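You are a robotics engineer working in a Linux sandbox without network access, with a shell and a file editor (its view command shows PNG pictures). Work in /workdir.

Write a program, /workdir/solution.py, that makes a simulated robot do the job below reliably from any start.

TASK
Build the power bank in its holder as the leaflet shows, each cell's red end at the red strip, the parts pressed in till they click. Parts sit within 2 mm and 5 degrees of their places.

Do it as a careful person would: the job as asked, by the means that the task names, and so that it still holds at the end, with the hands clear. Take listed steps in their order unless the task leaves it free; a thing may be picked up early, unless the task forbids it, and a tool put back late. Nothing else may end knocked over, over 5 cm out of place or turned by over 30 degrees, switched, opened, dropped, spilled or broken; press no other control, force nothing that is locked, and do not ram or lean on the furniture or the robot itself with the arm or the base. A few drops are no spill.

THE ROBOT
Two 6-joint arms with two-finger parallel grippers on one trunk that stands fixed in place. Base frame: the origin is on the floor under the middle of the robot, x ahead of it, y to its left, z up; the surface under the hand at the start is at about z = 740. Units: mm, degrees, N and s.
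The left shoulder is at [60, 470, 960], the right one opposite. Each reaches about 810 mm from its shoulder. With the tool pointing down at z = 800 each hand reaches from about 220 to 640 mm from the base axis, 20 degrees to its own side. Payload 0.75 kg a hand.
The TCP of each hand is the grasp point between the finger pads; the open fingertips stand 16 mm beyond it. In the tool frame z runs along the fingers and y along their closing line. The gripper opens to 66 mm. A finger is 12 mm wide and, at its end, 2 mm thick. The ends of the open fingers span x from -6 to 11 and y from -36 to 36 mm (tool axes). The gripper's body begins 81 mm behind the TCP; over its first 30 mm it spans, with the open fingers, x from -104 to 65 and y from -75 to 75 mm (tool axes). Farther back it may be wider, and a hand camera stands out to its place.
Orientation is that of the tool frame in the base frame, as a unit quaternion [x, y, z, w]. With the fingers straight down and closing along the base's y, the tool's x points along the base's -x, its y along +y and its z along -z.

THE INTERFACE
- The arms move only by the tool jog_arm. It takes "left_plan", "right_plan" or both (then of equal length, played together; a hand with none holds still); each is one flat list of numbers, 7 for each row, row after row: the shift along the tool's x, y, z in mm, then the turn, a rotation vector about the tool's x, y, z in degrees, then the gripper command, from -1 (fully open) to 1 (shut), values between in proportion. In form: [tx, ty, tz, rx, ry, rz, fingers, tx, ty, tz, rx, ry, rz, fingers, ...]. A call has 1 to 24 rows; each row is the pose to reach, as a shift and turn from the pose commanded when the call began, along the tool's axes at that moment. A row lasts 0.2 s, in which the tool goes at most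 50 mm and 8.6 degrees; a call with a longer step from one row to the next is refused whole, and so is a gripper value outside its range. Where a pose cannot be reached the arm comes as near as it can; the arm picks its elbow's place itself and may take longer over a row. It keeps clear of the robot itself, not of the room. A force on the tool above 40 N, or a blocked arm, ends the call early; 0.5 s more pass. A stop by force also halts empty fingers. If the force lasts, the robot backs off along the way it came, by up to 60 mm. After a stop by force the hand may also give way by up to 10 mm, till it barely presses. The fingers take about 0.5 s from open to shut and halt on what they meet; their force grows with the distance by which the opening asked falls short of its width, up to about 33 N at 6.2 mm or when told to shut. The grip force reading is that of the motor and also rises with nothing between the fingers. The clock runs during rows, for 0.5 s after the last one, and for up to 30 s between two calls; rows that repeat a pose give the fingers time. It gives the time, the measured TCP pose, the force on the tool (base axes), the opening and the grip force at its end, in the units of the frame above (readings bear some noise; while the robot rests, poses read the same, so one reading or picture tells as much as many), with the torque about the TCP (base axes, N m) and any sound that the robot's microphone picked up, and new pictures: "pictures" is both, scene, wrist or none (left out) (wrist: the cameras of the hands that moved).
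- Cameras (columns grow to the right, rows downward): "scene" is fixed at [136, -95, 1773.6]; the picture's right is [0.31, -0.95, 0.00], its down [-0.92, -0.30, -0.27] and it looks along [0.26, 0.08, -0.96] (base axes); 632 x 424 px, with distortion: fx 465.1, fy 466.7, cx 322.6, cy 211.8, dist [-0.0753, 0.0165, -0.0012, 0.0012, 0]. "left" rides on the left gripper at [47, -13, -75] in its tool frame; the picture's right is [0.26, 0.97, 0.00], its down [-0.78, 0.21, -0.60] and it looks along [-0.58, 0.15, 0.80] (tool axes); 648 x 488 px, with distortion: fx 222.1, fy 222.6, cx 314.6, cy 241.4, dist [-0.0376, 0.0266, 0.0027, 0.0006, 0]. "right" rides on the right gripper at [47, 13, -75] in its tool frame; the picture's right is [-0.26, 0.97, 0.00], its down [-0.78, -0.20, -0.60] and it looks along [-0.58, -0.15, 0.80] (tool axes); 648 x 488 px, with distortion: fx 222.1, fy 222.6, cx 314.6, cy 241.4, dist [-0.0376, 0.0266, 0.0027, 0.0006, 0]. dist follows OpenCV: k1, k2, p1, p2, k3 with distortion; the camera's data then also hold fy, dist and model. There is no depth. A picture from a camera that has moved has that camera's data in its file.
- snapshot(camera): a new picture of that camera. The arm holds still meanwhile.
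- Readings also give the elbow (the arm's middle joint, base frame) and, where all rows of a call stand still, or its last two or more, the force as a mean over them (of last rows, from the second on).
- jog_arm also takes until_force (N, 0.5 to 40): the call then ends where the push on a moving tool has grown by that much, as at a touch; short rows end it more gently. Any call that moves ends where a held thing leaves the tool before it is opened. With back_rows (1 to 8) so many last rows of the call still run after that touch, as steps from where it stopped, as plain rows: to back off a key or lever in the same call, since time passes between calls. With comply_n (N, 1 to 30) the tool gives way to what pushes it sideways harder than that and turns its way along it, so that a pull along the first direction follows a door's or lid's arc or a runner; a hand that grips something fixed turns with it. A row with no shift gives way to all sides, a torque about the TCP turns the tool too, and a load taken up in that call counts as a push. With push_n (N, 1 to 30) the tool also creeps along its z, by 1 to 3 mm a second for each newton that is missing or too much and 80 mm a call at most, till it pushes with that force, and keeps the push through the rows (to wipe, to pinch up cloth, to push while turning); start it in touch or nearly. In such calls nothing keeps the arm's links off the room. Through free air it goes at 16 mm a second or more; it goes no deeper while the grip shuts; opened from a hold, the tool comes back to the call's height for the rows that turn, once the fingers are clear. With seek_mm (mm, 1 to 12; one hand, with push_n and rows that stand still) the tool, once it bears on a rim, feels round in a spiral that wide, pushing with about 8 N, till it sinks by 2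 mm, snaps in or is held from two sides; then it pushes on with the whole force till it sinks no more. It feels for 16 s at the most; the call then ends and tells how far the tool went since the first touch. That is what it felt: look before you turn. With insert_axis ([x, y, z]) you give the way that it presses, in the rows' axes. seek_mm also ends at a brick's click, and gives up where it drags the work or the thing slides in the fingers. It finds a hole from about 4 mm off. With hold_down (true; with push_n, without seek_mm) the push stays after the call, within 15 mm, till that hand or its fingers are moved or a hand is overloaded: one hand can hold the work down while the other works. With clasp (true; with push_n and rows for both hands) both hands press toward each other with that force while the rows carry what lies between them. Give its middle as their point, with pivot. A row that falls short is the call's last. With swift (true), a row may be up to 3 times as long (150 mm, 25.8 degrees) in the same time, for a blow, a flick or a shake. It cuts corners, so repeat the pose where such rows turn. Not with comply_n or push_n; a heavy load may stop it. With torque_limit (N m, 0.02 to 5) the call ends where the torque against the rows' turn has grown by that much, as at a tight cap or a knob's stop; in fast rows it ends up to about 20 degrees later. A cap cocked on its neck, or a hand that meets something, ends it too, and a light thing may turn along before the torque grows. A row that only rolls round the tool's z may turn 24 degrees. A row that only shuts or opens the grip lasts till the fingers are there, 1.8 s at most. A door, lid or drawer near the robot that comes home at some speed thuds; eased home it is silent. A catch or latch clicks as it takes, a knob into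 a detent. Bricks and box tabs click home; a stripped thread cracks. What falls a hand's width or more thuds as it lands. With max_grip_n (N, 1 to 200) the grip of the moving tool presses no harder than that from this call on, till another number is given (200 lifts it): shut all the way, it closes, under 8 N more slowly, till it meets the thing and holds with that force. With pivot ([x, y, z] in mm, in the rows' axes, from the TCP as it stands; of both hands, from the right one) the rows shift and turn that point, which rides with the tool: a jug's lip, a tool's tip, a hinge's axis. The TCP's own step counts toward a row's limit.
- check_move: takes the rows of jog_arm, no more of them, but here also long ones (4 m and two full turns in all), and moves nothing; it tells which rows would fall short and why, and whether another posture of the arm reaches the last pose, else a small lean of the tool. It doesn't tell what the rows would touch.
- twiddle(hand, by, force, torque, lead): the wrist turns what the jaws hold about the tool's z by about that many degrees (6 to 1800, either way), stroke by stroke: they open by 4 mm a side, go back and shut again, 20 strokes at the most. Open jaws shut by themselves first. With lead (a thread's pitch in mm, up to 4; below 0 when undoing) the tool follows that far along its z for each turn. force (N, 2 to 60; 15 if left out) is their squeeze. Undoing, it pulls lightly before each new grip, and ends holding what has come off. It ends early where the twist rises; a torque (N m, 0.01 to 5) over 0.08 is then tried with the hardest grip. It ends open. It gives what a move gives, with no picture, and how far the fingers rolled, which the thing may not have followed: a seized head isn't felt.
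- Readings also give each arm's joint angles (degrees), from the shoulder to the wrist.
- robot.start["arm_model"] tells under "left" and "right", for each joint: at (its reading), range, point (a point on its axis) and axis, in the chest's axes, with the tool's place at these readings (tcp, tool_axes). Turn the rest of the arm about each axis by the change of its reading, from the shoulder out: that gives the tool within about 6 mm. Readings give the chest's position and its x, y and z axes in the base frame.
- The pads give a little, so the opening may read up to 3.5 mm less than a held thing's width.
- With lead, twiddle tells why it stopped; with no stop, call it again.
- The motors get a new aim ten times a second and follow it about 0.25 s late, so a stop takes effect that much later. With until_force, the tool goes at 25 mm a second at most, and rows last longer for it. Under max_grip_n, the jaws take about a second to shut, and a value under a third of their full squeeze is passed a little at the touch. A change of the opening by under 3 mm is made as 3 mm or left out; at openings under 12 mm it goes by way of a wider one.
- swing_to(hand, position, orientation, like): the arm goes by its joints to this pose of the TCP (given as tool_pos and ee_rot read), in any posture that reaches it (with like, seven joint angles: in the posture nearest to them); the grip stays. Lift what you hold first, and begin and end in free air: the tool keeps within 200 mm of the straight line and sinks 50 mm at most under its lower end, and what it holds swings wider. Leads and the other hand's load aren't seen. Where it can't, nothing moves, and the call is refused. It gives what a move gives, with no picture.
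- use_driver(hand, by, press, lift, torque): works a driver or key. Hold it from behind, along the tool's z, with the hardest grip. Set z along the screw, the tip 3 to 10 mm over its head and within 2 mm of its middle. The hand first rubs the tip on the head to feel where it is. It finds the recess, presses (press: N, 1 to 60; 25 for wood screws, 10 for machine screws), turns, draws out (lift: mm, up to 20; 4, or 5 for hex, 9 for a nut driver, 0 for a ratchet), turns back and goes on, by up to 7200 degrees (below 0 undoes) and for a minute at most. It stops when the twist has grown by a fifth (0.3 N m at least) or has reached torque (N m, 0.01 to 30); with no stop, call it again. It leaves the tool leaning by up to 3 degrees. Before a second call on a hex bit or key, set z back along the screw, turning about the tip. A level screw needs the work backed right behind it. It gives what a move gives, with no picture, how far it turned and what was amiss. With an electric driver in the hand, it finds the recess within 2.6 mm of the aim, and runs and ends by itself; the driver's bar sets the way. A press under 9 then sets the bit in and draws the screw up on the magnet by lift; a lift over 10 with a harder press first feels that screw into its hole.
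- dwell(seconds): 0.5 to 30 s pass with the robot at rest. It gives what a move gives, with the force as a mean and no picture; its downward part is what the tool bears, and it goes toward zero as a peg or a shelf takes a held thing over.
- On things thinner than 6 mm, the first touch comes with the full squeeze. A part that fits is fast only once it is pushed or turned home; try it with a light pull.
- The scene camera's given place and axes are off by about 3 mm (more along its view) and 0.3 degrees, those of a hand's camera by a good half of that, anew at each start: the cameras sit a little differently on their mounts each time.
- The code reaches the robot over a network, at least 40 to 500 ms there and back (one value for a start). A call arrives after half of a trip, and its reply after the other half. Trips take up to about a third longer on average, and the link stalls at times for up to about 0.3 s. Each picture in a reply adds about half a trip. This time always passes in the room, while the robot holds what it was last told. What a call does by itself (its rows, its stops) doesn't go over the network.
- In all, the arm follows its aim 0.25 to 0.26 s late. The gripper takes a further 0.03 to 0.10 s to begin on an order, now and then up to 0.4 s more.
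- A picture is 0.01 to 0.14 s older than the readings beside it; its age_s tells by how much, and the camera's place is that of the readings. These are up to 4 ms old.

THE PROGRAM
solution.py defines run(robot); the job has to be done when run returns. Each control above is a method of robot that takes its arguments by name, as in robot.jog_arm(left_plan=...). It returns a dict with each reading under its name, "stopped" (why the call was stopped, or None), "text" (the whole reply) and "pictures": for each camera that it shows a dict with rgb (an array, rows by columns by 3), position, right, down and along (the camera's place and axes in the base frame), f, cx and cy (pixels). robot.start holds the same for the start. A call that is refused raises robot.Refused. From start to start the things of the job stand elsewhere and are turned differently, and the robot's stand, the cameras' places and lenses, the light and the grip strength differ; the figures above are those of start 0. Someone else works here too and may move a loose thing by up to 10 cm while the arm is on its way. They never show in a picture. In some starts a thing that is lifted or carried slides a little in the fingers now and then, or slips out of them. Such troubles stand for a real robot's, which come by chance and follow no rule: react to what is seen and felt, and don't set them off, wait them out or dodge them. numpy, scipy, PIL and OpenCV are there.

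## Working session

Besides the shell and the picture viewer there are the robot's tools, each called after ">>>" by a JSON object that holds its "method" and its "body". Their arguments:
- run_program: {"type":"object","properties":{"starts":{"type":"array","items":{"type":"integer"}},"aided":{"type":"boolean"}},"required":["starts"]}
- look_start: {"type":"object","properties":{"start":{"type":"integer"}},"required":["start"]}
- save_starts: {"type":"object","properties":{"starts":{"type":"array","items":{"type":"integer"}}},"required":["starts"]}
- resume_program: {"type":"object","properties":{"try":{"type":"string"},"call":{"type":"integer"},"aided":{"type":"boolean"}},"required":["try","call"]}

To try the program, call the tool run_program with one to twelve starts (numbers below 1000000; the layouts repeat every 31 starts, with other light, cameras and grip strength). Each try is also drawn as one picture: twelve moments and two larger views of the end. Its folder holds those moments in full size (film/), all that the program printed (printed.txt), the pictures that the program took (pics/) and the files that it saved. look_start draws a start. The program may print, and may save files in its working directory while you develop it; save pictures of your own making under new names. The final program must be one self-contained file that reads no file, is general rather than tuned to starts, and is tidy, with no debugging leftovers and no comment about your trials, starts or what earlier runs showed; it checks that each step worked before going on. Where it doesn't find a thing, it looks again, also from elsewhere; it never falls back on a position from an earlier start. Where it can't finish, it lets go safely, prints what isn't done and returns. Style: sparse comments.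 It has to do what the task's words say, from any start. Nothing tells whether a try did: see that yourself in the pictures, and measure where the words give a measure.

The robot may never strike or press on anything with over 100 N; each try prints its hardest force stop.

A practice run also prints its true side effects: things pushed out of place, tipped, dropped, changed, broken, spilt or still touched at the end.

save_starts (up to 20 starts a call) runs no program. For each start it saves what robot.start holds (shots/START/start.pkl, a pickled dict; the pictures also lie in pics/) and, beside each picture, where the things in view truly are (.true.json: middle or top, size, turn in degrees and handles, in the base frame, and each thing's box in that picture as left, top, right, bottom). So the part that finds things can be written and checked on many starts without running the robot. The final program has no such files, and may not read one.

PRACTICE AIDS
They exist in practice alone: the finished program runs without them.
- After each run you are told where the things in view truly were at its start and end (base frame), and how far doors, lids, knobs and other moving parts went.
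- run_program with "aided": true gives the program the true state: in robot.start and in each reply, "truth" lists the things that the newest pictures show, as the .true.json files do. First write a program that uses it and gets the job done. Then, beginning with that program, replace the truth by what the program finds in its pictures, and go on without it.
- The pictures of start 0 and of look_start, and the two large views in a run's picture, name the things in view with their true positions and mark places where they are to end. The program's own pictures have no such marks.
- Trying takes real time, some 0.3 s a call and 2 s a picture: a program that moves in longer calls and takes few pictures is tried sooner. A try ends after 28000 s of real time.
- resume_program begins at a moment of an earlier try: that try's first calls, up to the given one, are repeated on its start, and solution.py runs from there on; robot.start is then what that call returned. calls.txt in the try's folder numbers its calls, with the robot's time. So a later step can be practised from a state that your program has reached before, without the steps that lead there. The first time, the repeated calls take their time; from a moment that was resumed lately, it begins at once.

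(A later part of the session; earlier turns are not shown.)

```bash
cd /workdir && cat src/f_bench.py src/g_plan.py
```

```text
# ---------------------------------------------------------------- the bench: what is where, and moving about

PARK = np.array([0, -10, 115, 0, 65, 0.0])
DOWN = np.diag([-1.0, 1, -1])
BEHIND = Shape([Solid([(x + 0.4 * z, y, z) for x in (215, 400) for y in (-600, 900) for z in (0, 300)], PALE, True)], 400)
STANCES = np.array([turn(Z * swing) @ turn(-Y * tilt) @ DOWN @ turn(Z * roll)
                    for swing in (0, -30, 30, -60, 60) for tilt in range(0, 55, 9) for roll in range(0, 360, 15)])
BESIDE = Shape([box(-300, 215, 530, 900, 0, 90, PALE, True)], 400)


def strain(q):
    """How awkward a posture is; endless where the joints do not allow it."""
    cost = (np.maximum(58 - q[..., 2], 0) / 12) ** 2 + (np.maximum(42 - q[..., 2], 0) / 3) ** 2 + (np.maximum(28 - q[..., 4], 0) / 8) ** 2 + \
        (np.maximum(q[..., 1] - 62, 0) / 4) ** 2 + (np.maximum(np.abs(q[..., 5]) - 158, 0) / 8) ** 2 + (q[..., 3] / 70) ** 2
    return np.where(((q > LOWEST) & (q < HIGHEST)).all(-1), cost, np.inf)


def pointed(arm, tip, tilt, roll=0.0, swing=0.0):
    """The tool with its tips at a point, leaning away from the shoulder."""
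    R = turn(Z * (heading(np.asarray(tip) - arm.shoulder) + swing)) @ turn(-Y * tilt) @ DOWN @ turn(Z * (roll + swing))
    return pose(tip - R @ TIP, R)


def lowest(bodies):
    return min(apply(b.T, b.shape.points)[:, 2].min() for b in bodies)


class Bench:
    def __init__(self, robot):
        self.robot, self.arms = robot, [Arm(robot, 'left'), Arm(robot, 'right')]
        self.holder, self.shell = (Body(SHAPES[name], flat(520, 0, TABLE, 0)) for name in ('holder', 'shell'))
        self.parts, self.sightings, self.witness = [], [], None

    def other(self, arm):
        return self.arms[arm is self.arms[0]]

    def named(self, name):
        return next((p for p in self.parts if p.name == name), None)

    def things(self, but=None):
        return [self.holder, self.shell] + [p for p in self.parts if p is not but and all(p is not arm.held for arm in self.arms)]

    def landmarks(self, part=None):
        """The things to steer by at the holder, first the one that takes a part."""
        marks = [self.shell, self.holder] + [p for p in self.parts if p.seated]
        return sorted(marks, key=lambda b: not (part and part.name in SOCKETS and b.shape is SHAPES['charger']))

    def obstacles(self, but=None):
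        return self.things(but) + [Body(BEHIND, self.holder.T), Body(BESIDE, self.holder.T)]

    def loaded(self, arm, T):
        return hand(T, max(arm.opening, arm.grip)) + ([Body(arm.held.shape, T @ arm.hold)] if arm.held else [])

    def way(self, arm, q):
        """A joint path to q that arches over what is in between."""
        around = self.obstacles() + self.loaded(self.other(arm), self.other(arm).tool)

        def room(posture):
            bodies = self.loaded(arm, arm.tool_at(posture))
            return min(clearance(bodies, around, 20), lowest(bodies) - TABLE - 14)
        ends = room(arm.q) - 2, room(q) - 2
        far, angle = gap(arm.tool, arm.tool_at(q))
        u = np.linspace(0, 1, int(max(far / 30, angle / 6, np.abs(q - arm.q).max() / 6)) + 4)[1:]
        u = (u + u * u * (3 - 2 * u)) / 2
        need = np.minimum(18, np.minimum(ends[0] + 2 * far * u, ends[1] + 2 * far * (1 - u)))
        best = None
        for lift, fold in ((0, 0), (3, 0), (6, 0), (10, 4), (15, 10), (22, 20), (32, 30)):
            path = arm.q + np.outer(u, q - arm.q) + np.outer(np.sin(np.pi * u).clip(0) ** 0.7, (0, -lift - fold / 2, fold, 0, 0, 0))
            worst = min(room(p) - n for p, n in zip(path, need))
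            if best is None or worst > best[0]:
                best = worst, path
            if worst >= 0:
                break
        return best[1]

    def travel(self, arm, goal, pictures='none'):
        q = arm.joints_for(goal) if np.ndim(goal) == 2 else goal
        if not np.isfinite(strain(q)):
            raise Setback('a pose is out of reach')
        if norm(arm.tool_at(q)[:3, 3] - arm.tool[:3, 3]) > 90:
            arm.local = np.eye(4)
        return move({arm: self.way(arm, q)}, pictures, wait=2)

    def park(self, arm):
        self.witness = None
        q = np.r_[PARK[:5], np.clip(arm.q[5], -150, 150)]
        if np.abs(q - arm.q).max() > 5:
            self.travel(arm, q)

    def viewpoint(self, arm, target, distance, direction, busy=()):
        """The cost and the posture at which the camera sees a point clear of the fingers, looking about along a direction."""
        R = np.tile(turn(Z * heading(target - arm.shoulder)) @ STANCES, (3, 1, 1))
        rays, farther = R @ arm.mount[:3, :3] @ unit(np.array([0, -0.4, 1])), np.repeat([0, 20, 45], len(STANCES))
        T = np.tile(np.eye(4), (len(R), 1, 1))
        T[:, :3, :3], T[:, :3, 3] = R, target - rays * (distance + farther)[:, None] - R @ arm.mount[:3, 3]
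        q, around = arm.joints_for(T), self.obstacles()
        cost = strain(q) + (norm(rays - unit(direction)) / 0.25) ** 2 + np.abs(q - arm.q).max(1) / 100 + farther / 20
        outline = np.vstack([apply(b.T, b.shape.points) for b in hand(np.eye(4), arm.grip)])
        cost[(T[:, 2, :3] @ outline.T).min(1) + T[:, 2, 3] < TABLE + 22] = np.inf
        for k in np.argsort(cost)[:200]:
            bodies = hand(T[k], arm.grip)
            if np.isfinite(cost[k]) and clearance(bodies, around, 11) > 10 and clearance(bodies, busy, 26) > 25:
                return cost[k], q[k]
        return np.inf, None

    def view(self, arm):
        other = self.other(arm)
        if arm.side not in arm.reply.get('pictures', {}) or arm.reply['t'] < other.reply['t']:
            arm.reply = dict(arm.reply, t=max(arm.reply['t'], other.reply['t']), pictures=self.robot.snapshot(camera=arm.side)['pictures'])
        hands = hand(arm.tool, arm.opening)[:2] + hand(other.tool, other.opening)
        view = View(arm.reply['pictures'][arm.side], arm.camera_at(arm.q), arm.gain, hands)
        arm.gain = view.gain
        return view

    def look(self, target, distance, direction=-Z, arms=None):
        """A view of a point, taken by the arm that does it best."""
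        options = [(*self.viewpoint(arm, np.array(target, float), distance, direction), arm) for arm in arms or self.arms]
        _, q, arm = min(options, key=lambda option: option[0] + 2 * (option[2].q[1] < 0))
        if q is None:
            raise Setback('no posture gives a view')
        self.park(self.other(arm))
        self.travel(arm, q, 'wrist')
        return self.view(arm)

    def scene(self, fitted):
        """All things, with only the given ones fitted."""
        for arm in self.arms:
            if arm.held:
                arm.held.T = arm.tool @ arm.hold
        bodies = [self.holder, self.shell] + self.parts
        for body in bodies:
            body.fitted = body in fitted
        return bodies

    # ------------------------------------------------------------ calibration

    def find_mount(self, arm):
        """Finds the camera's place on the hand from the outlines of the fingers."""
        views = []
        for arm.grip in (24, 45, OPEN):
            send({arm: [arm.aim] * 3}, 'wrist')
            views.append(View(arm.reply['pictures'][arm.side], arm.mount, fingers=hand(np.eye(4), arm.opening, True)[:2]))
        Fit([(view, []) for view in views], [freedom(views, arm.mount[:3, 3], 2, 0.2)], (12, 5, 3))
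        arm.mount = views[0].T

    def find_holder(self):
        for arm, y in itertools.product(self.arms, (0, 120, -120)):
            view = self.look((490, y, TABLE), 290, arms=[arm])
            view.cover([])
            kind = KINDS['holder']
            for T in candidates(kind, kind.lies, [view], [], lambda p: norm(p[:, :2] - (500, 0)) < 300, 3):
                self.holder.T = self.shell.T = flat(*T[:2, 3], TABLE, heading(T[:3, 0]))
                if self.sight(arm, True):
                    return self.calibrate()
        raise GiveUp('the holder was not found')

    def sight(self, arm, rough=False):
        """Fits the holder in the arm's picture, to learn from it where the arm truly is."""
        view, self.shell.T = self.view(arm), self.holder.T
        size, reaches = ((12, 4), (40, 16, 6, 3)) if rough else ((2.5, 0.8), (12, 5, 3))
        fit = Fit([(view, self.scene([self.holder, self.shell]))],
                  [freedom([view] + view.fingers, arm.tip, *size), freedom([self.shell], self.shell.middle, (0.4, 0.4, 0), (0, 0, 0.2))], reaches)
        if share(self.holder) < 0.45 or self.holder.support + self.shell.support < 300:
            return False
        doubt = fit.doubt(view, self.holder.middle) + np.diag([0.3] * 3 + [0.15] * 3) ** 2
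        self.sightings.append((arm, arm.q, inv(view.T) @ self.holder.T, np.linalg.inv(np.linalg.cholesky(doubt))))
        return True

    def calibrate(self):
        """Adjusts the arms' errors and the holder's place to all sightings of the holder."""
        count, start = len(ERROR_SIZES), self.holder.T
        groups = [[np.array(column) for column in zip(*(s[1:] for s in self.sightings if s[0] is arm))] for arm in self.arms]

        def holder_at(x):
            return start @ flat(30 * x[-3], 30 * x[-2], 0, 5 * x[-1])

        def misses(x):
            found = [x]
            for k, (arm, group) in enumerate(zip(self.arms, groups)):
                if group:
                    q, relative, weight = group
                    E = arm.camera_at(q, x[k * count:(k + 1) * count] * ERROR_SIZES) @ relative @ inv(holder_at(x))
                    miss = np.c_[apply(E, self.holder.middle) - self.holder.middle, turn_of(E)]
                    found.append((weight @ miss[..., None]).ravel())
            return np.concatenate(found)
        x = np.r_[np.concatenate([arm.error / ERROR_SIZES for arm in self.arms]), 0, 0, 0]
        for _ in range(3):
            r = misses(x)
            J = np.array([(misses(x + 1e-3 * d) - r) / 1e-3 for d in np.eye(len(x))]).T
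            w = np.where(np.arange(len(r)) < len(x), 1, (1 + (r / 4) ** 2) ** -0.25)
            x = x - np.linalg.lstsq(J * w[:, None], r * w, rcond=None)[0]
        for k, arm in enumerate(self.arms):
            arm.error = x[k * count:(k + 1) * count] * ERROR_SIZES
        self.holder.T = self.shell.T = holder_at(x)

    def tour(self, arm):
        """Looks at the holder in several postures."""
        self.park(self.other(arm))
        stops = (-150, 0, 130), (-90, 30, 90), (-30, -30, 110), (30, 25, 90), (90, -30, 80), (150, 10, 100)
        for roll, swing, height in stops[::1 if arm.q[5] < 0 else -1]:
            tip = self.holder.middle + Z * (height - 15) - unit(self.holder.middle - arm.shoulder) * (1, 1, 0) * (20 + 60 * (abs(roll) < 60))
            options = np.array([arm.joints_for(pointed(arm, tip, tilt, roll, swing * s)) for tilt in range(10, 55, 5) for s in (1, 0.5, 0)])
            cost = strain(options) + np.arange(len(options)) * 0.1 + np.arange(len(options)) % 3
            if np.isfinite(cost.min()):
                self.travel(arm, options[cost.argmin()], 'wrist')
                if self.sight(arm, sum(s[0] is arm for s in self.sightings) < 3):
                    self.calibrate()

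    # ------------------------------------------------------------ keeping track of the loose things

    def region(self, name):
        """Where on the table a kind of thing is looked for; the neighbour's kit and the leaflet lie beyond."""
        x, y = self.holder.T[:2, 3]
        return lambda p: (p[:, 0] > 240) & (p[:, 0] < x + 210) & (p[:, 1] > y - 470) & (p[:, 1] < y + (540 if name == 'cell' else 345))

    def take_stock(self, views):
        """Checks the known things against the views and looks in them for the missing ones."""
        for part in [p for p in self.things()[2:] if not p.seated]:
            others, T = self.things(part), part.T
            for view in views:
                view.cover(others)
            if part.kind.marks.agreement(T[None], views)[1][0] > 0.5:
                refine(part, views, others, 2)
                if part.score < 0.35:
                    self.parts.remove(part)
        for name, kind in list(KINDS.items())[1:]:
            wanted, tray = kind.count - sum(p.name == name for p in self.parts), self.named('long tray')
            if wanted:
                hints = [tray.T @ flat(72, 0, 6, 90)] if tray and name == 'white strip' else []  # it shows little against its tray
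                for part in search(name, views, self.things(), self.region(name), wanted, kind.lies[:2], hints):
                    if wanted and clearance([part], [b for b in self.things() if b.shape not in LEVELS or b.shape.radius < 110], 1) > -5:
                        self.parts.append(part)
                        wanted -= 1

    def examine(self, part):
        """Looks closely at a part, from several sides where its top has to be told; false if it is not there."""
        kind, others, middle = part.kind, self.things(part), part.middle
        facing = part.T[:3, 1] * np.sign(part.T[0, 1]) * kind.thin
        view = self.look(middle, 105 + part.shape.radius / 2, facing - Z)
        found = search(part.name, [view], others, lambda p: norm((p - middle)[:, :2]) < 25 + part.shape.radius / 2, hints=[part.T])
        if found and 'strip' in part.name:  # its contacts look alike
            found = search(part.name, [view], others, None, hints=[found[0].T @ pose(X * shift) for shift in (0, -22, 22, -44, 44)])
        if not found:
            return False
        part.T = found[0].T
        if part.name in ('torch', 'gauge'):
            ways = [Part(part.name, flat(0, 0, 0, heading(max(part.T[:2, :3].T, key=norm)) + yaw) @ lie) for lie in kind.lies for yaw in range(0, 360, 90)]
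            ways = [w for k, w in enumerate(ways) if all(gap(kind.likes(v.T, w.T), w.T)[1] > 5 for v in ways[:k])]
            totals, faced = np.zeros(len(ways)), []
            for _ in range(5):
                level = part.foot
                for way in ways:
                    way.T = resting(way.shape, shifted(way.T, part.middle - way.middle), level)
                    refine(way, [view], others, 1.5, (8, 4, 3))
                totals += [way.score for way in ways]
                order = np.argsort(-totals)
                part.T = ways[order[0]].T
                if faced and totals[order[0]] - totals[order[1]] > 0.25:
                    break
                sides = [ways[k].T[:3, 2] * (1, 1, 0) for k in order] + [X, Y, -X, -Y]
                faced.append(next(unit(s) for s in sides if norm(s) > 0.5 and all(unit(s) @ f < 0.7 for f in faced[-3:])))
                view = self.look(part.middle, 105, -faced[-1] - Z)
                view.cover(others)
                refine(part, [view], others, 3, (16, 6, 3))
        return True

    def look_round(self, point):
        self.take_stock([self.look(point, 190, np.r_[slant, -1]) for slant in ((0.5, 0.3), (0, -0.3))])

    def survey(self, slant=(0, 0)):
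        views = []
        for arm in self.arms:
            for x, y in ((110, 40), (90, 230), (-120, 260), (-140, 40)):
                views.append(self.look(self.holder.T[:3, 3] + (x, y * arm.sign, 0), 230, np.r_[slant, -1], [arm]))
        self.take_stock(views)


# ---------------------------------------------------------------- planning how a part gets to its place

LEG = 6.0
LEANS = np.array([0, -5, 5, -10, 10, -16, 16])


class Step:
    """One arm with one grip, and the pose of the part at which it is taken or left."""

    def __init__(self, what, arm, grip, width, T, lean=0, taker=None):
        self.what, self.arm, self.grip, self.width, self.T, self.lean, self.taker = what, arm, grip, width, T, lean, taker


def nosed(T, angle):
    """A pose with its far end tipped down."""
    return turned(T, Y * angle, T[:3, 3])


def leaned(tools, angle):
    """Tool poses tipped sideways about their tips."""
    tips = apply(tools, TIP)
    R = Rotation.from_rotvec(unit(np.cross(Z, tools[..., :3, 1])).reshape(-1, 3) * angle, degrees=True).as_matrix()
    T = tools.copy()
    T[..., :3, :3] = R.reshape(tools.shape[:-2] + (3, 3)) @ tools[..., :3, :3]
    T[..., :3, 3] = tips - T[..., :3, :3] @ TIP
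    return T


class Planner:
    """Finds the cheapest chain of grips, with rests on the lid and handovers in the air, from a part to its place."""

    def __init__(self, bench, part, seat):
        self.bench, self.part, kind = bench, part, part.kind
        self.grips, self.widths, own = kind.grips, kind.widths, kind.costs
        self.bearer = next((arm for arm in bench.arms if arm.held is part), None)
        if self.bearer:
            self.grips, self.widths, own = np.r_[self.grips, [inv(self.bearer.hold)]], np.r_[self.widths, self.bearer.width], np.r_[own, 0]
        lid = bench.named('lid')
        yaws = range(0, 360, 20)
        rests = [resting(part.shape, lid.T @ flat(0, y, 0, yaw) @ rest, lid.T[2, 3] + 13) for y in (-30, 15, 55) for rest in kind.rests
                 for yaw in (yaws[:1] if part.name == 'button' and rest[2, 2] > 0.5 else yaws)
                 if part.name != 'cell' or abs(np.sin(np.radians(yaw))) < 0.7]
        self.poses = np.array([part.T, nosed(seat, kind.nose / 2)] + rests)[:, None] @ kind.symmetries
        floors = np.array([part.foot, TABLE] + [lid.T[2, 3] + 13] * len(rests))
        self.cost = np.stack([self.effort(arm, self.poses[:, :, None] @ self.grips, floors[:, None, None]) for arm in bench.arms], 2)
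        firsts = np.array([np.stack([self.effort(arm, leaned(self.poses[0, :, None] @ self.grips, lean), part.foot) for arm in bench.arms], 1) +
                           abs(lean) / 2.5 for lean in LEANS])
        self.cost[0], self.leans = firsts.min(0), LEANS[firsts.argmin(0)]
        self.cost[1] = 2 * self.cost[1] + np.abs(apply(self.grips, TIP)[:, 0]) / 8
        self.cost += own
        self.checked, self.hop = set(), np.full((2, len(own), len(own)), np.inf)
        if kind.shape.radius > 30:
            self.airs = np.array([flat(x, y, 850, yaw) for x in (370, 430) for y in (-70, 0, 70) for yaw in range(0, 360, 30)])
            self.air = np.array([self.effort(arm, self.airs[:, None] @ self.grips, TABLE) for arm in bench.arms])
            normals = np.array([turn(Y * a) @ X for a in range(-40, 41, 8)])
            spans = np.array([np.vstack([apply(b.T, b.shape.points) for b in hand(g, 20)]) for g in self.grips]) @ normals.T
            apart = (spans.min(1)[:, None] - spans.max(1)).max(2)
            hop = (self.air[0][:, :, None] + self.air[1][:, None]).min(0) + np.where(np.maximum(apart, apart.T) > 10, LEG, np.inf)
            self.hop = np.array([hop, hop.T])

    def effort(self, arm, tools, floor):
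        """The cost of each pose of the tool, as far as that can be told without looking at the things around it."""
        up = tools[..., 2, :]
        tips = np.min([up[..., :3] @ (x, 0, 16) for x in (-2.2, 7.7)], 0) + up[..., 3] - np.abs(up[..., 1]) * (self.widths / 2 + 6)
        palm = (up[..., :3] @ PALM.points.T).min(-1) + up[..., 3]
        ok = (tips > floor + 0.7) & (palm > TABLE + 16) & (up[..., 2] < -0.5)
        T, cost = tools[ok], np.full(ok.shape, np.inf)
        tilt = np.degrees(np.arccos(-T[:, 2, 2].clip(-1, 1)))
        slant = np.degrees(np.arccos(T[:, 2, :3] @ unit(arm.mount[:3, 3] - TIP)))
        cost[ok] = np.maximum(strain(arm.joints_for(T)), strain(arm.joints_for(shifted(T, Z * 15)))) + \
            (tilt / 36) ** 2 + (slant / 55) ** 2 + (T[:, 2, 1] / 0.25) ** 2 + np.maximum(TABLE + 30 - palm[ok], 0) / 8
        return cost

    def fits(self, k, s, a, g):
        """Checks a grip against the things around a pose and adds the cost of a tight fit; false if that is news."""
        if (k, s, a, g) in self.checked:
            return True
        T, around = leaned(self.poses[k, s] @ self.grips[g], self.leans[s, a, g] * (k == 0)), self.bench.obstacles(self.part)
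        if k == 1:
            drop = drop_for(self.bench, self.part, T, self.widths[g])
            extra = np.inf if drop is None else drop / (4 if self.part.name == 'cell' else 1)
        else:
            bodies = [hand(shifted(T, Z * up), self.widths[g] + 9) for up in (0, 12)]
            room = min(min(clearance(b[:2], around), clearance(b[2:], around, 10) - 4) for b in bodies)
            extra = np.inf if room < 0.5 else (6 - room) ** 2 / 6
        self.checked.add((k, s, a, g))
        self.cost[k, s, a, g] += extra
        return extra < 0.3

    def plan(self):
        """The steps to the part's place, or None."""
        while True:
            cost = self.cost.min(1)
            holding = [cost[1]]
            for _ in range(3):
                lying = (cost[2:] + holding[-1]).min((1, 2), initial=np.inf)
                rested = (cost[2:] + lying[:, None, None] + LEG).min(0, initial=np.inf)
                holding.append(np.minimum.reduce([cost[1], rested, (self.hop + holding[-1][::-1, None]).min(2)]))
            steps, uses = [], []

            def use(what, k, a, g):
                s = self.cost[k, :, a, g].argmin()
                uses.append((k, s, a, g))
                steps.append(Step(what, self.bench.arms[a], self.grips[g], self.widths[g], self.poses[k, s], self.leans[s, a, g] * (k == 0)))

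            def take(k, then):
                a, g = np.unravel_index((cost[k] + then).argmin(), then.shape)
                use('pick', k, a, g)
                return a, g
            a, g = (self.bench.arms.index(self.bearer), len(self.grips) - 1) if self.bearer else take(0, holding[-1])
            if not np.isfinite(holding[-1][a, g] + (0 if self.bearer else cost[0, a, g])):
                return None
            for then in holding[-2::-1]:
                rested = cost[2:, a, g] + (cost[2:] + then).min((1, 2), initial=np.inf) + LEG
                passed = self.hop[a, g] + then[1 - a]
                if cost[1, a, g] <= min(rested.min(initial=np.inf), passed.min()):
                    break
                if rested.min(initial=np.inf) < passed.min():
                    use('rest', rested.argmin() + 2, a, g)
                    a, g = take(rested.argmin() + 2, then)
                else:
                    h = passed.argmin()
                    T = self.airs[(self.air[a, :, g] + self.air[1 - a, :, h]).argmin()]
                    taker = Step('take', self.bench.arms[1 - a], self.grips[h], self.widths[h], T)
                    steps.append(Step('pass', self.bench.arms[a], self.grips[g], self.widths[g], T, taker=taker))
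                    a, g = 1 - a, h
            use('seat', 1, a, g)
            if all([self.fits(*u) for u in uses]):
                return steps


def drop_for(bench, part, T, width, more=0):
    """How far above its place a part has to be let go for the fingers to have room."""
    around = bench.obstacles(part)
    for drop in np.arange(0, part.kind.drop + more + 0.1, 1.0):
        bodies = hand(shifted(T, Z * drop), width + 2)
        if clearance(bodies[:2], around, 2) > 0.3 and clearance(bodies[2:], around) > 4:
            return drop
    return None
```

```bash
cd /workdir && cat src/h_hands.py src/i_lid.py src/j_job.py
```

```text
# ---------------------------------------------------------------- taking and leaving parts

FORCES = (10, 18, 25, 31)
DITHERS = np.array([(0, 0, 0), (0, 0, 0), (0.7, 0, 0), (-0.7, 0, 0), (0, 0.7, 0), (0, -0.7, 0), (0, 0, 0)])


def hover(arm, T, height):
    """Joint angles above a pose, drawn in toward the shoulder where the arm would be too straight."""
    inward = unit((arm.shoulder - T[:3, 3]) * (1, 1, 0))
    q = arm.joints_for(np.array([shifted(T, Z * height + inward * d) for d in range(0, 60, 3)]))
    return q[(strain(q) + np.arange(len(q)) * 0.5).argmin()]


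def glide(arm, T, pictures='none', step=5, free=True):
    return move({arm: arm.line(T, step)}, pictures, free)


def rise(arm, height, pictures='none'):
    """Straight up out of the work, then on to a height."""
    path = np.vstack([arm.line(shifted(arm.tool, Z * min(height, 18)), 5), hover(arm, arm.tool, height)])
    return move({arm: path}, pictures, free=False)


def settle_at(arm, T, within=0.6, tries=3):
    for _ in range(tries):
        if norm(arm.tip - apply(T, TIP)) > within:
            move({arm: arm.joints_for(T)})


def squeeze(arm, grip, pictures='none'):
    arm.grip = grip
    return send({arm: [arm.aim] * 3}, pictures)


def let_go(arm, room=8):
    part = arm.held
    part.T, arm.held = arm.tool @ arm.hold, None
    squeeze(arm, arm.width + room)


def in_hand(bench, arm, loose):
    """How a held part may shift; its own hand sees a thin one only edge-on, and cannot tell."""
    axes, loose = arm.tool[:3, :3].T, 0.05 if arm.held.kind.thin and not bench.witness else loose
    return freedom([arm.held], arm.tip, axes * [[1.5 * loose], [0.2], [1.5 * loose]], axes * [[0.7], [3 * loose], [0.7]])


def gripped(arm):
    return max(arm.width - 4, 0.35) < arm.opening < arm.width + 2.5


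def check_grip(arm):
    if not gripped(arm):
        raise Setback(f'the {arm.held.name} is not in the fingers as it should be')


def views_for(bench, arm):
    """The hand's view and that of the other hand if it watches, with the freedom of the latter."""
    views = [bench.view(a) for a in (arm, bench.witness) if a]
    return views, [freedom([v], arm.tip, 0.4, 0.15) for v in views[1:]]


def find_hold(bench, arm, loose=1.0):
    """Fits the held part in the pictures."""
    check_grip(arm)
    (views, freedoms), part = views_for(bench, arm), arm.held
    for size, reaches in ((loose, (10 * len(views), 5, 3)), (3, (30, 10, 5, 3))):
        bodies = bench.scene([part])
        Fit([(view, bodies) for view in views], [in_hand(bench, arm, size)] + freedoms, reaches)
        if share(part) > 0.35:
            arm.hold = inv(arm.tool) @ part.T
            return
    raise Setback(f'the {part.name} is not seen in the fingers')


def take_bearing(bench, arm, marks, size=1.0):
    """Fits the given things and the held part in the pictures, and corrects the arm's pose by them."""
    (views, freedoms), held = views_for(bench, arm), [arm.held] if arm.held else []
    view, camera, places, bodies = views[0], views[0].T, [b.T for b in marks], bench.scene(marks + held)
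    freedoms += [freedom([view] + view.fingers + held, arm.tip, size, size / 3)] + [in_hand(bench, arm, 0.4) for _ in held]
    freedoms += [freedom([b], b.middle, 0.5 if b is bench.holder else 0.25, (0, 0, 0.3)) for b in marks[1:]]
    Fit([(v, bodies) for v in views], freedoms, (20, 8, 3) if size > 2 else (9, 5, 3))
    for body, T in zip(marks, places):
        body.T = T
    if sum(b.support for b in marks) < max(100, 0.25 * sum(b.seen for b in marks)):
        return False
    if held and share(arm.held) > 0.3:
        arm.hold = inv(view.T @ inv(camera) @ arm.tool) @ arm.held.T
    arm.local = view.T @ inv(camera) @ arm.local
    return True


def post_witness(bench, arm, place, marks):
    """Sends the other hand to watch a long part from the side as it goes in."""
    other, target = bench.other(arm), place[:3, 3] + Z * 15
    away = unit((target - other.shoulder) * (1, 1, 0))
    across = unit(np.cross(place[:3, 0], Z))
    busy = bench.loaded(arm, arm.tool) + bench.loaded(arm, place @ inv(arm.hold))
    _, q = bench.viewpoint(other, target, 200, across * np.sign(across @ away) + 0.4 * away - Z * 1.1, busy)
    if q is not None:
        bench.travel(other, q, 'wrist')
        if take_bearing(bench, other, marks, 3):
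            bench.witness = other


def pick(bench, part, step, giver=None):
    arm, views = step.arm, []
    part.T = part.kind.likes(giver.tool @ giver.hold if giver else part.T, step.T)
    others, goal = bench.things(part), leaned(part.T @ step.grip, step.lean)
    up = -goal[:3, 2] if giver else Z
    aside = goal[:3, :2] @ (-22, -24 * arm.sign) * (1, 1, 0)
    arm.grip = min(step.width + 24, OPEN)
    bench.travel(arm, hover(arm, shifted(goal, aside), 42), 'wrist')
    for size, height in ((4, 18), (1.5, 5)):
        views.append(bench.view(arm))
        views[-1].cover(others)
        refine(part, views, others, size, (20, 8, 3) if size > 2 else (10, 5, 3), True)
        goal = leaned(part.T @ step.grip, step.lean)
        if part.score < 0.4 or not np.isfinite(strain(arm.joints_for(goal))):
            raise Setback(f'the {part.name} is not where it was')
        arm.grip = step.width + 9
        glide(arm, shifted(goal, up * height), 'wrist' if size > 2 else 'none')
    settle_at(arm, shifted(goal, up * height), 1.2, 1)
    deep = shifted(goal, -Z) if giver else goal
    glide(arm, deep, step=3)
    settle_at(arm, deep, 0.9, 2)
    off = inv(arm.tool) @ goal
    off = shifted(turned(np.eye(4), Y * turn_of(off), TIP), (apply(off, TIP) - TIP) * (1, 0, 1))
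    arm.held, arm.hold, arm.width = part, off @ inv(step.grip), step.width
    squeeze(arm, 0)
    check_grip(arm)
    if giver:
        let_go(giver, 14)
        glide(giver, giver.tool @ pose(-Z * 45), step=10, free=False)
        bench.park(giver)
    rise(arm, 5 if giver else 35, 'wrist')
    find_hold(bench, arm)


def hand_over(bench, part, step):
    bench.travel(step.arm, step.T @ inv(step.arm.hold))
    check_grip(step.arm)
    pick(bench, part, step.taker, step.arm)


def rest(bench, part, step):
    """Puts the held part down on the lid, to take it anew."""
    arm = step.arm
    bench.travel(arm, hover(arm, step.T @ inv(arm.hold), 15), 'wrist')
    check_grip(arm)
    take_bearing(bench, arm, [bench.named('lid')], 3)
    glide(arm, shifted(step.T, Z * 4) @ inv(arm.hold))
    glide(arm, shifted(step.T, -Z * 0.8) @ inv(arm.hold), step=2, free=False)
    let_go(arm, 10)
    part.T = resting(part.shape, part.T, apply(step.T, part.shape.points)[:, 2].min())
    rise(arm, 35)


def load(arm, forces, pictures='none'):
    """Bears down with the tips, which are in touch, by steps of force till something clicks; then eases off again."""
    start, lead, low = arm.aim, arm.give(arm.q, -Z), 0
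    try:
        for force in forces:
            if not arm.clicked:
                send({arm: start + np.outer(np.linspace(low, force, 4)[1:], lead)}, pictures)
                low = force
        if low:
            send({arm: start + np.outer((low / 2, 0), lead)})
    except Setback:
        pass


def press(bench, arm, part, place):
    """Presses a part home that lies in its place."""
    top = apply(place, (0, 0, part.shape.high[2])) if part.name != 'cell' else place[:3, 3] + Z * 8.1
    T = shifted(arm.tool, top - arm.tip)
    T = shifted(T, Z * 5 * abs(T[2, 0]))
    arm.grip = 8 if part.name == 'cell' else 0
    glide(arm, shifted(T, Z * 8), 'wrist')
    take_bearing(bench, arm, bench.landmarks())
    glide(arm, shifted(T, Z * 4), step=2)
    settle_at(arm, shifted(T, Z * 4))
    glide(arm, shifted(T, -Z * 2), step=2, free=False)
    load(arm, FORCES)
    rise(arm, 20)


def line_up(bench, arm, marks, T):
    """Brings the held part to a pose by what the camera shows."""
    for _ in range(2):
        check_grip(arm)
        take_bearing(bench, arm, marks)
        goal = T @ inv(arm.hold)
        if norm((arm.tip - apply(goal, TIP)) * (1, 1, 0.3)) < 0.8 and gap(arm.tool, goal)[1] < 1:
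            return
        glide(arm, goal, step=3)
        settle_at(arm, goal, 0.7, 2)


def offset_in_touch(bench, arm, marks, place):
    """How far the held part's middle and its ends are from their places; since it touches, it cannot be lower than those."""
    check_grip(arm)
    take_bearing(bench, arm, marks)
    T, shape = arm.tool @ arm.hold, arm.held.shape
    ray = apply(T, shape.middle) - arm.camera_at(arm.q)[:3, 3]
    T = shifted(T, ray / ray[2] * np.clip(place[2, 3] + 0.3 - T[2, 3], 0, 2.5))
    arm.hold = inv(arm.tool) @ T
    points = np.outer((0, -1, 1), X * shape.high[0])
    return apply(T, points) - apply(place, points)


def way_in(part, place, drop, outward):
    """The poses through which a part goes into its place, from just above it."""
    entry = part.kind.entry
    if part.name == 'cell':  # the red end first, and against its strip
        stops = (-3.5, 8, entry + 8), (-3.5, 8, entry + 0.5), (2, 8, entry + 0.5), (2, 4, entry - 5), (0, 2, drop)
        return [shifted(nosed(place, angle), (x, 0, z)) for x, angle, z in stops]
    if 'strip' in part.name:  # down on the ribs, and along them to the wall
        stops = (-1.2, entry + 2.5), (-1.2, entry - 2.5), (2, entry - 3.5), (1.5, entry - 6), (0.5, drop - 1)
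        return [shifted(place, (outward * x, 0.7, z)) for x, z in stops]
    stops = [entry + 2.5, entry - 3] + [drop - 1] * part.kind.thin
    return [shifted(place, Z * z) for z in stops]


def follow(arm, poses, pictures='none'):
    """Takes the held part slowly through poses."""
    tools = [arm.tool] + [T @ inv(arm.hold) for T in poses]
    move({arm: np.vstack([arm.line(B, 2, A) for A, B in zip(tools, tools[1:])])}, pictures, free=False)


def seat(bench, part, step):
    arm, kind, marks, hold = step.arm, part.kind, bench.landmarks(part), step.arm.hold
    bench.travel(arm, hover(arm, step.T @ inv(hold), kind.entry + 22), 'wrist')
    find_hold(bench, arm)
    if not take_bearing(bench, arm, marks, 3):
        raise Setback('the shell is not seen')
    if kind.thin:
        post_witness(bench, arm, step.T, marks)
        find_hold(bench, arm)
    place = nosed(kind.likes(step.T, step.T @ inv(hold) @ arm.hold), -kind.nose / 2)
    drop = drop_for(bench, part, place @ inv(arm.hold), arm.width, 3) if kind.entry > 5 else 0
    if drop is None or not np.isfinite(strain(arm.joints_for(place @ inv(arm.hold)))) or gap(hold, arm.hold)[1] > 12:
        raise Setback(f'the {part.name} has shifted in the fingers')
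    way = way_in(part, place, drop, np.sign(place[0, 3] - bench.shell.T[0, 3]))
    glide(arm, shifted(way[0], Z * 5) @ inv(arm.hold), 'wrist')
    arm.clicked = False
    for dither in DITHERS:
        line_up(bench, arm, marks, shifted(way[0], dither))
        follow(arm, [shifted(T, dither) for T in way[1:]])
        load(arm, [5] * (part.name != 'cell'))
        off = offset_in_touch(bench, arm, marks, place)
        if arm.clicked or norm(off[0, :2]) < 2 and off[0, 2] < drop + 3 and off[:, 2].max() < max(drop + 5, kind.entry - 4):
            load(arm, FORCES * (part.name != 'cell'))
            if arm.clicked or kind.entry > 5:
                break
        glide(arm, shifted(arm.tool, Z * (kind.entry + 4 - off[:, 2].min())), 'wrist', 3, False)
    else:
        raise Setback(f'the {part.name} does not go in')
    let_go(arm, 4 if part.name == 'cell' else 8)
    part.T, part.seated = place, True
    rise(arm, 20)
    arm.swing(arm.aim)
    if part.name == 'cell' and not arm.clicked:
        press(bench, arm, part, place)
    rise(arm, 30)


# ---------------------------------------------------------------- the lid, which is too wide for one hand

CLASP = 3.5


def clasp_for(bench, arm, lid, places):
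    """The tool's pose in the lid's frame and its opening, with both tips on the arm's own end of the lid."""
    options, around = [], bench.obstacles(lid)
    for tilt, lean, flip in itertools.product(range(16, 52, 4), range(-24, 25, 4), SIDES):
        z = turn(-Y * lean) @ turn(-X * tilt * arm.sign) @ -Z
        y = unit(np.cross(z, Y)) * flip * arm.sign
        R, opening = np.c_[np.cross(y, z), y, z], min(44, 4 / (abs(y[2]) + 1e-3))
        edge = min((-2.2, 0, 16), (7.7, 0, 16), key=lambda p: arm.sign * (R @ p)[1])
        T = pose((0, 92 * arm.sign, 7) - R @ edge, R)
        cost = strain(arm.joints_for(places @ T)).max() + (lean / 10) ** 2 + ((tilt - 30) / 15) ** 2 + 8 * (R[2, 0] < 0)
        options.append((cost, T, opening))
    for cost, T, opening in sorted(options, key=lambda option: option[0]):
        if np.isfinite(cost) and all(clearance(hand(P @ T, opening)[2:], around) > 5 and clearance(hand(P @ T, opening)[:2], around) > 1 and
                                     lowest(hand(P @ T, opening)) > TABLE + 10 for P in places):
            return T, opening
    raise GiveUp('the lid cannot be reached')


def carry(bench, holds, poses, step=8, pictures='none', free=True):
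    """Takes both hands through poses of the lid."""
    paths = {}
    for arm, hold in holds.items():
        tools = [arm.tool] + [T @ hold for T in poses]
        paths[arm] = tools
    counts = [int(max(max(np.divide(gap(*tools[k:k + 2]), (step, 3))) for tools in paths.values())) + 2 for k in range(len(poses))]
    move({arm: arm.joints_for(np.array([blend(A, B, u) for A, B, n in zip(tools, tools[1:], counts) for u in np.arange(1, n + 1) / n]))
          for arm, tools in paths.items()}, pictures, free, 2)


def find_lid(bench, lid, holds, marks, size):
    """Fits the lid between the hands, corrects their poses by the marks, and gives their poses in its frame."""
    views = [bench.view(arm) for arm in bench.arms]
    cameras, bodies = [view.T for view in views], bench.scene(marks + [lid])
    ends = [[apply(holds[arm], TIP), arm.tip] for arm in bench.arms]
    A, B = (arm.tool @ inv(holds[arm]) for arm in bench.arms)
    lid.T = blend(A, B, 0.5)
    axis = unit(ends[0][1] - ends[1][1])
    own = lid.T[:3, :3] @ unit(ends[0][0] - ends[1][0])
    lid.T = turned(lid.T, np.degrees(np.cross(own, axis)), lid.middle)
    freedoms = [freedom([view], arm.tip, 0.7, 0.25) for view, arm in zip(views, bench.arms)] + \
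               [freedom([lid], lid.middle, size, lid.T[:3, :3].T * [[size / 2], [2 * size], [size / 2]])]
    Fit([(view, bodies) for view in views], freedoms + [freedom(views + [lid], lid.middle, size, size / 3)] * bool(marks), (20, 8, 3) if size > 1 else (9, 5, 3))
    if share(lid) < 0.4:
        raise Setback('the lid is not between the hands')
    for arm, view, camera in zip(bench.arms, views, cameras):
        arm.local = view.T @ inv(camera) @ arm.local
    return {arm: inv(lid.T) @ arm.tool for arm in bench.arms}


def bear(bench, force):
    """Changes the force with which the hands press on the lid's ends."""
    axis, aims = unit(bench.arms[1].tip - bench.arms[0].tip), {}
    for arm in bench.arms:
        push = axis * arm.sign * force
        aims[arm] = arm.aim + np.outer(np.r_[np.linspace(0, 1, 8)[1:], 1], arm.give(arm.q, push - arm.push))
        arm.push = push
    send(aims, 'wrist' if force else 'none')


def lay_lid(bench, lid, place):
    places = np.array([lid.T, shifted(lid.T, Z * 35), shifted(place, Z * 30), place])
    holds, marks = {}, bench.landmarks()

    def backed(distance):
        return {arm: shifted(hold, Y * arm.sign * distance) for arm, hold in holds.items()}
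    for arm in bench.arms:
        holds[arm], arm.grip = clasp_for(bench, arm, lid, places)
        bench.travel(arm, shifted(lid.T @ backed(10)[arm], Z * 30), 'wrist')
        if not take_bearing(bench, arm, [lid], 4):
            raise Setback('the lid is not where it was')
    carry(bench, backed(6), [lid.T], pictures='wrist')
    for arm in bench.arms:
        take_bearing(bench, arm, [lid])
    for distance in (3, 2.5, 0):
        carry(bench, backed(distance), [lid.T], 2, free=distance > 0)
    bear(bench, CLASP)
    holds = find_lid(bench, lid, holds, [], 2)
    carry(bench, holds, [shifted(lid.T, Z * 20), places[1]], 5, 'wrist')
    holds = find_lid(bench, lid, holds, [], 2)
    carry(bench, holds, [places[2]], 10, 'wrist')
    for height in (16, 7, 5, 5):
        holds = find_lid(bench, lid, holds, marks, 2 if height > 10 else 1)
        carry(bench, holds, [shifted(place, Z * height)], 3, 'wrist')
    holds = find_lid(bench, lid, holds, marks, 1)
    carry(bench, holds, [shifted(place, -Z * 2)], 2, 'wrist', False)
    holds = find_lid(bench, lid, holds, marks, 1)
    bear(bench, 0)
    carry(bench, backed(12), [lid.T, shifted(lid.T, Z * 25)], 4, 'wrist', False)


# ---------------------------------------------------------------- the job

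def locate(bench, name):
    """The next loose part of a kind, made sure of by a close look."""
    for slant in ((0, 0), (0.6, 0), (0, 0.6), (0, -0.6), None):
        for _ in range(4):
            loose = [p for p in bench.parts if p.name == name and not p.seated]
            if not loose:
                break
            part = min(loose, key=lambda p: norm(p.middle - bench.holder.middle))
            if bench.examine(part):
                return part
            bench.parts.remove(part)
            bench.look_round(part.middle)
        if slant:
            bench.survey(slant)
    raise GiveUp(f'no {name} was found')


def recover(bench):
    """Gets both hands into free air after a setback, and looks for what they have lost."""
    lost = []
    for arm in bench.arms:
        arm.push = np.zeros(3)
        if arm.held and (not gripped(arm) or arm.held is bench.other(arm).held and gripped(bench.other(arm))):
            part = arm.held
            let_go(arm, 14)
            lost += [part] * (part is not bench.other(arm).held)
    for arm in sorted(bench.arms, key=lambda arm: arm.held is not None):
        if arm.tip[2] < TABLE + 70:
            rise(arm, 40)
        arm.swing(arm.aim)
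        if not arm.held:
            bench.park(arm)
    for part in lost:
        bench.parts.remove(part)
        bench.look_round(part.middle * (1, 1, 0) + Z * TABLE)


def put_in(bench, name, place):
    part, amiss = next((arm.held for arm in bench.arms if arm.held), None), False
    for _ in range(24):
        try:
            if amiss:
                recover(bench)
                part, amiss = next((arm.held for arm in bench.arms if arm.held), None), False
            part = part or locate(bench, name)
            steps = Planner(bench, part, bench.shell.T @ place).plan()
            if steps is None:
                raise GiveUp(f'there is no way to take the {name} to its place')
            bench.park(bench.other(steps[0].arm))
            {'pick': pick, 'rest': rest, 'pass': hand_over, 'seat': seat}[steps[0].what](bench, part, steps[0])
            if part.seated:
                return
        except Setback:
            amiss = True
    raise GiveUp(f'the {name} would not go in')
```

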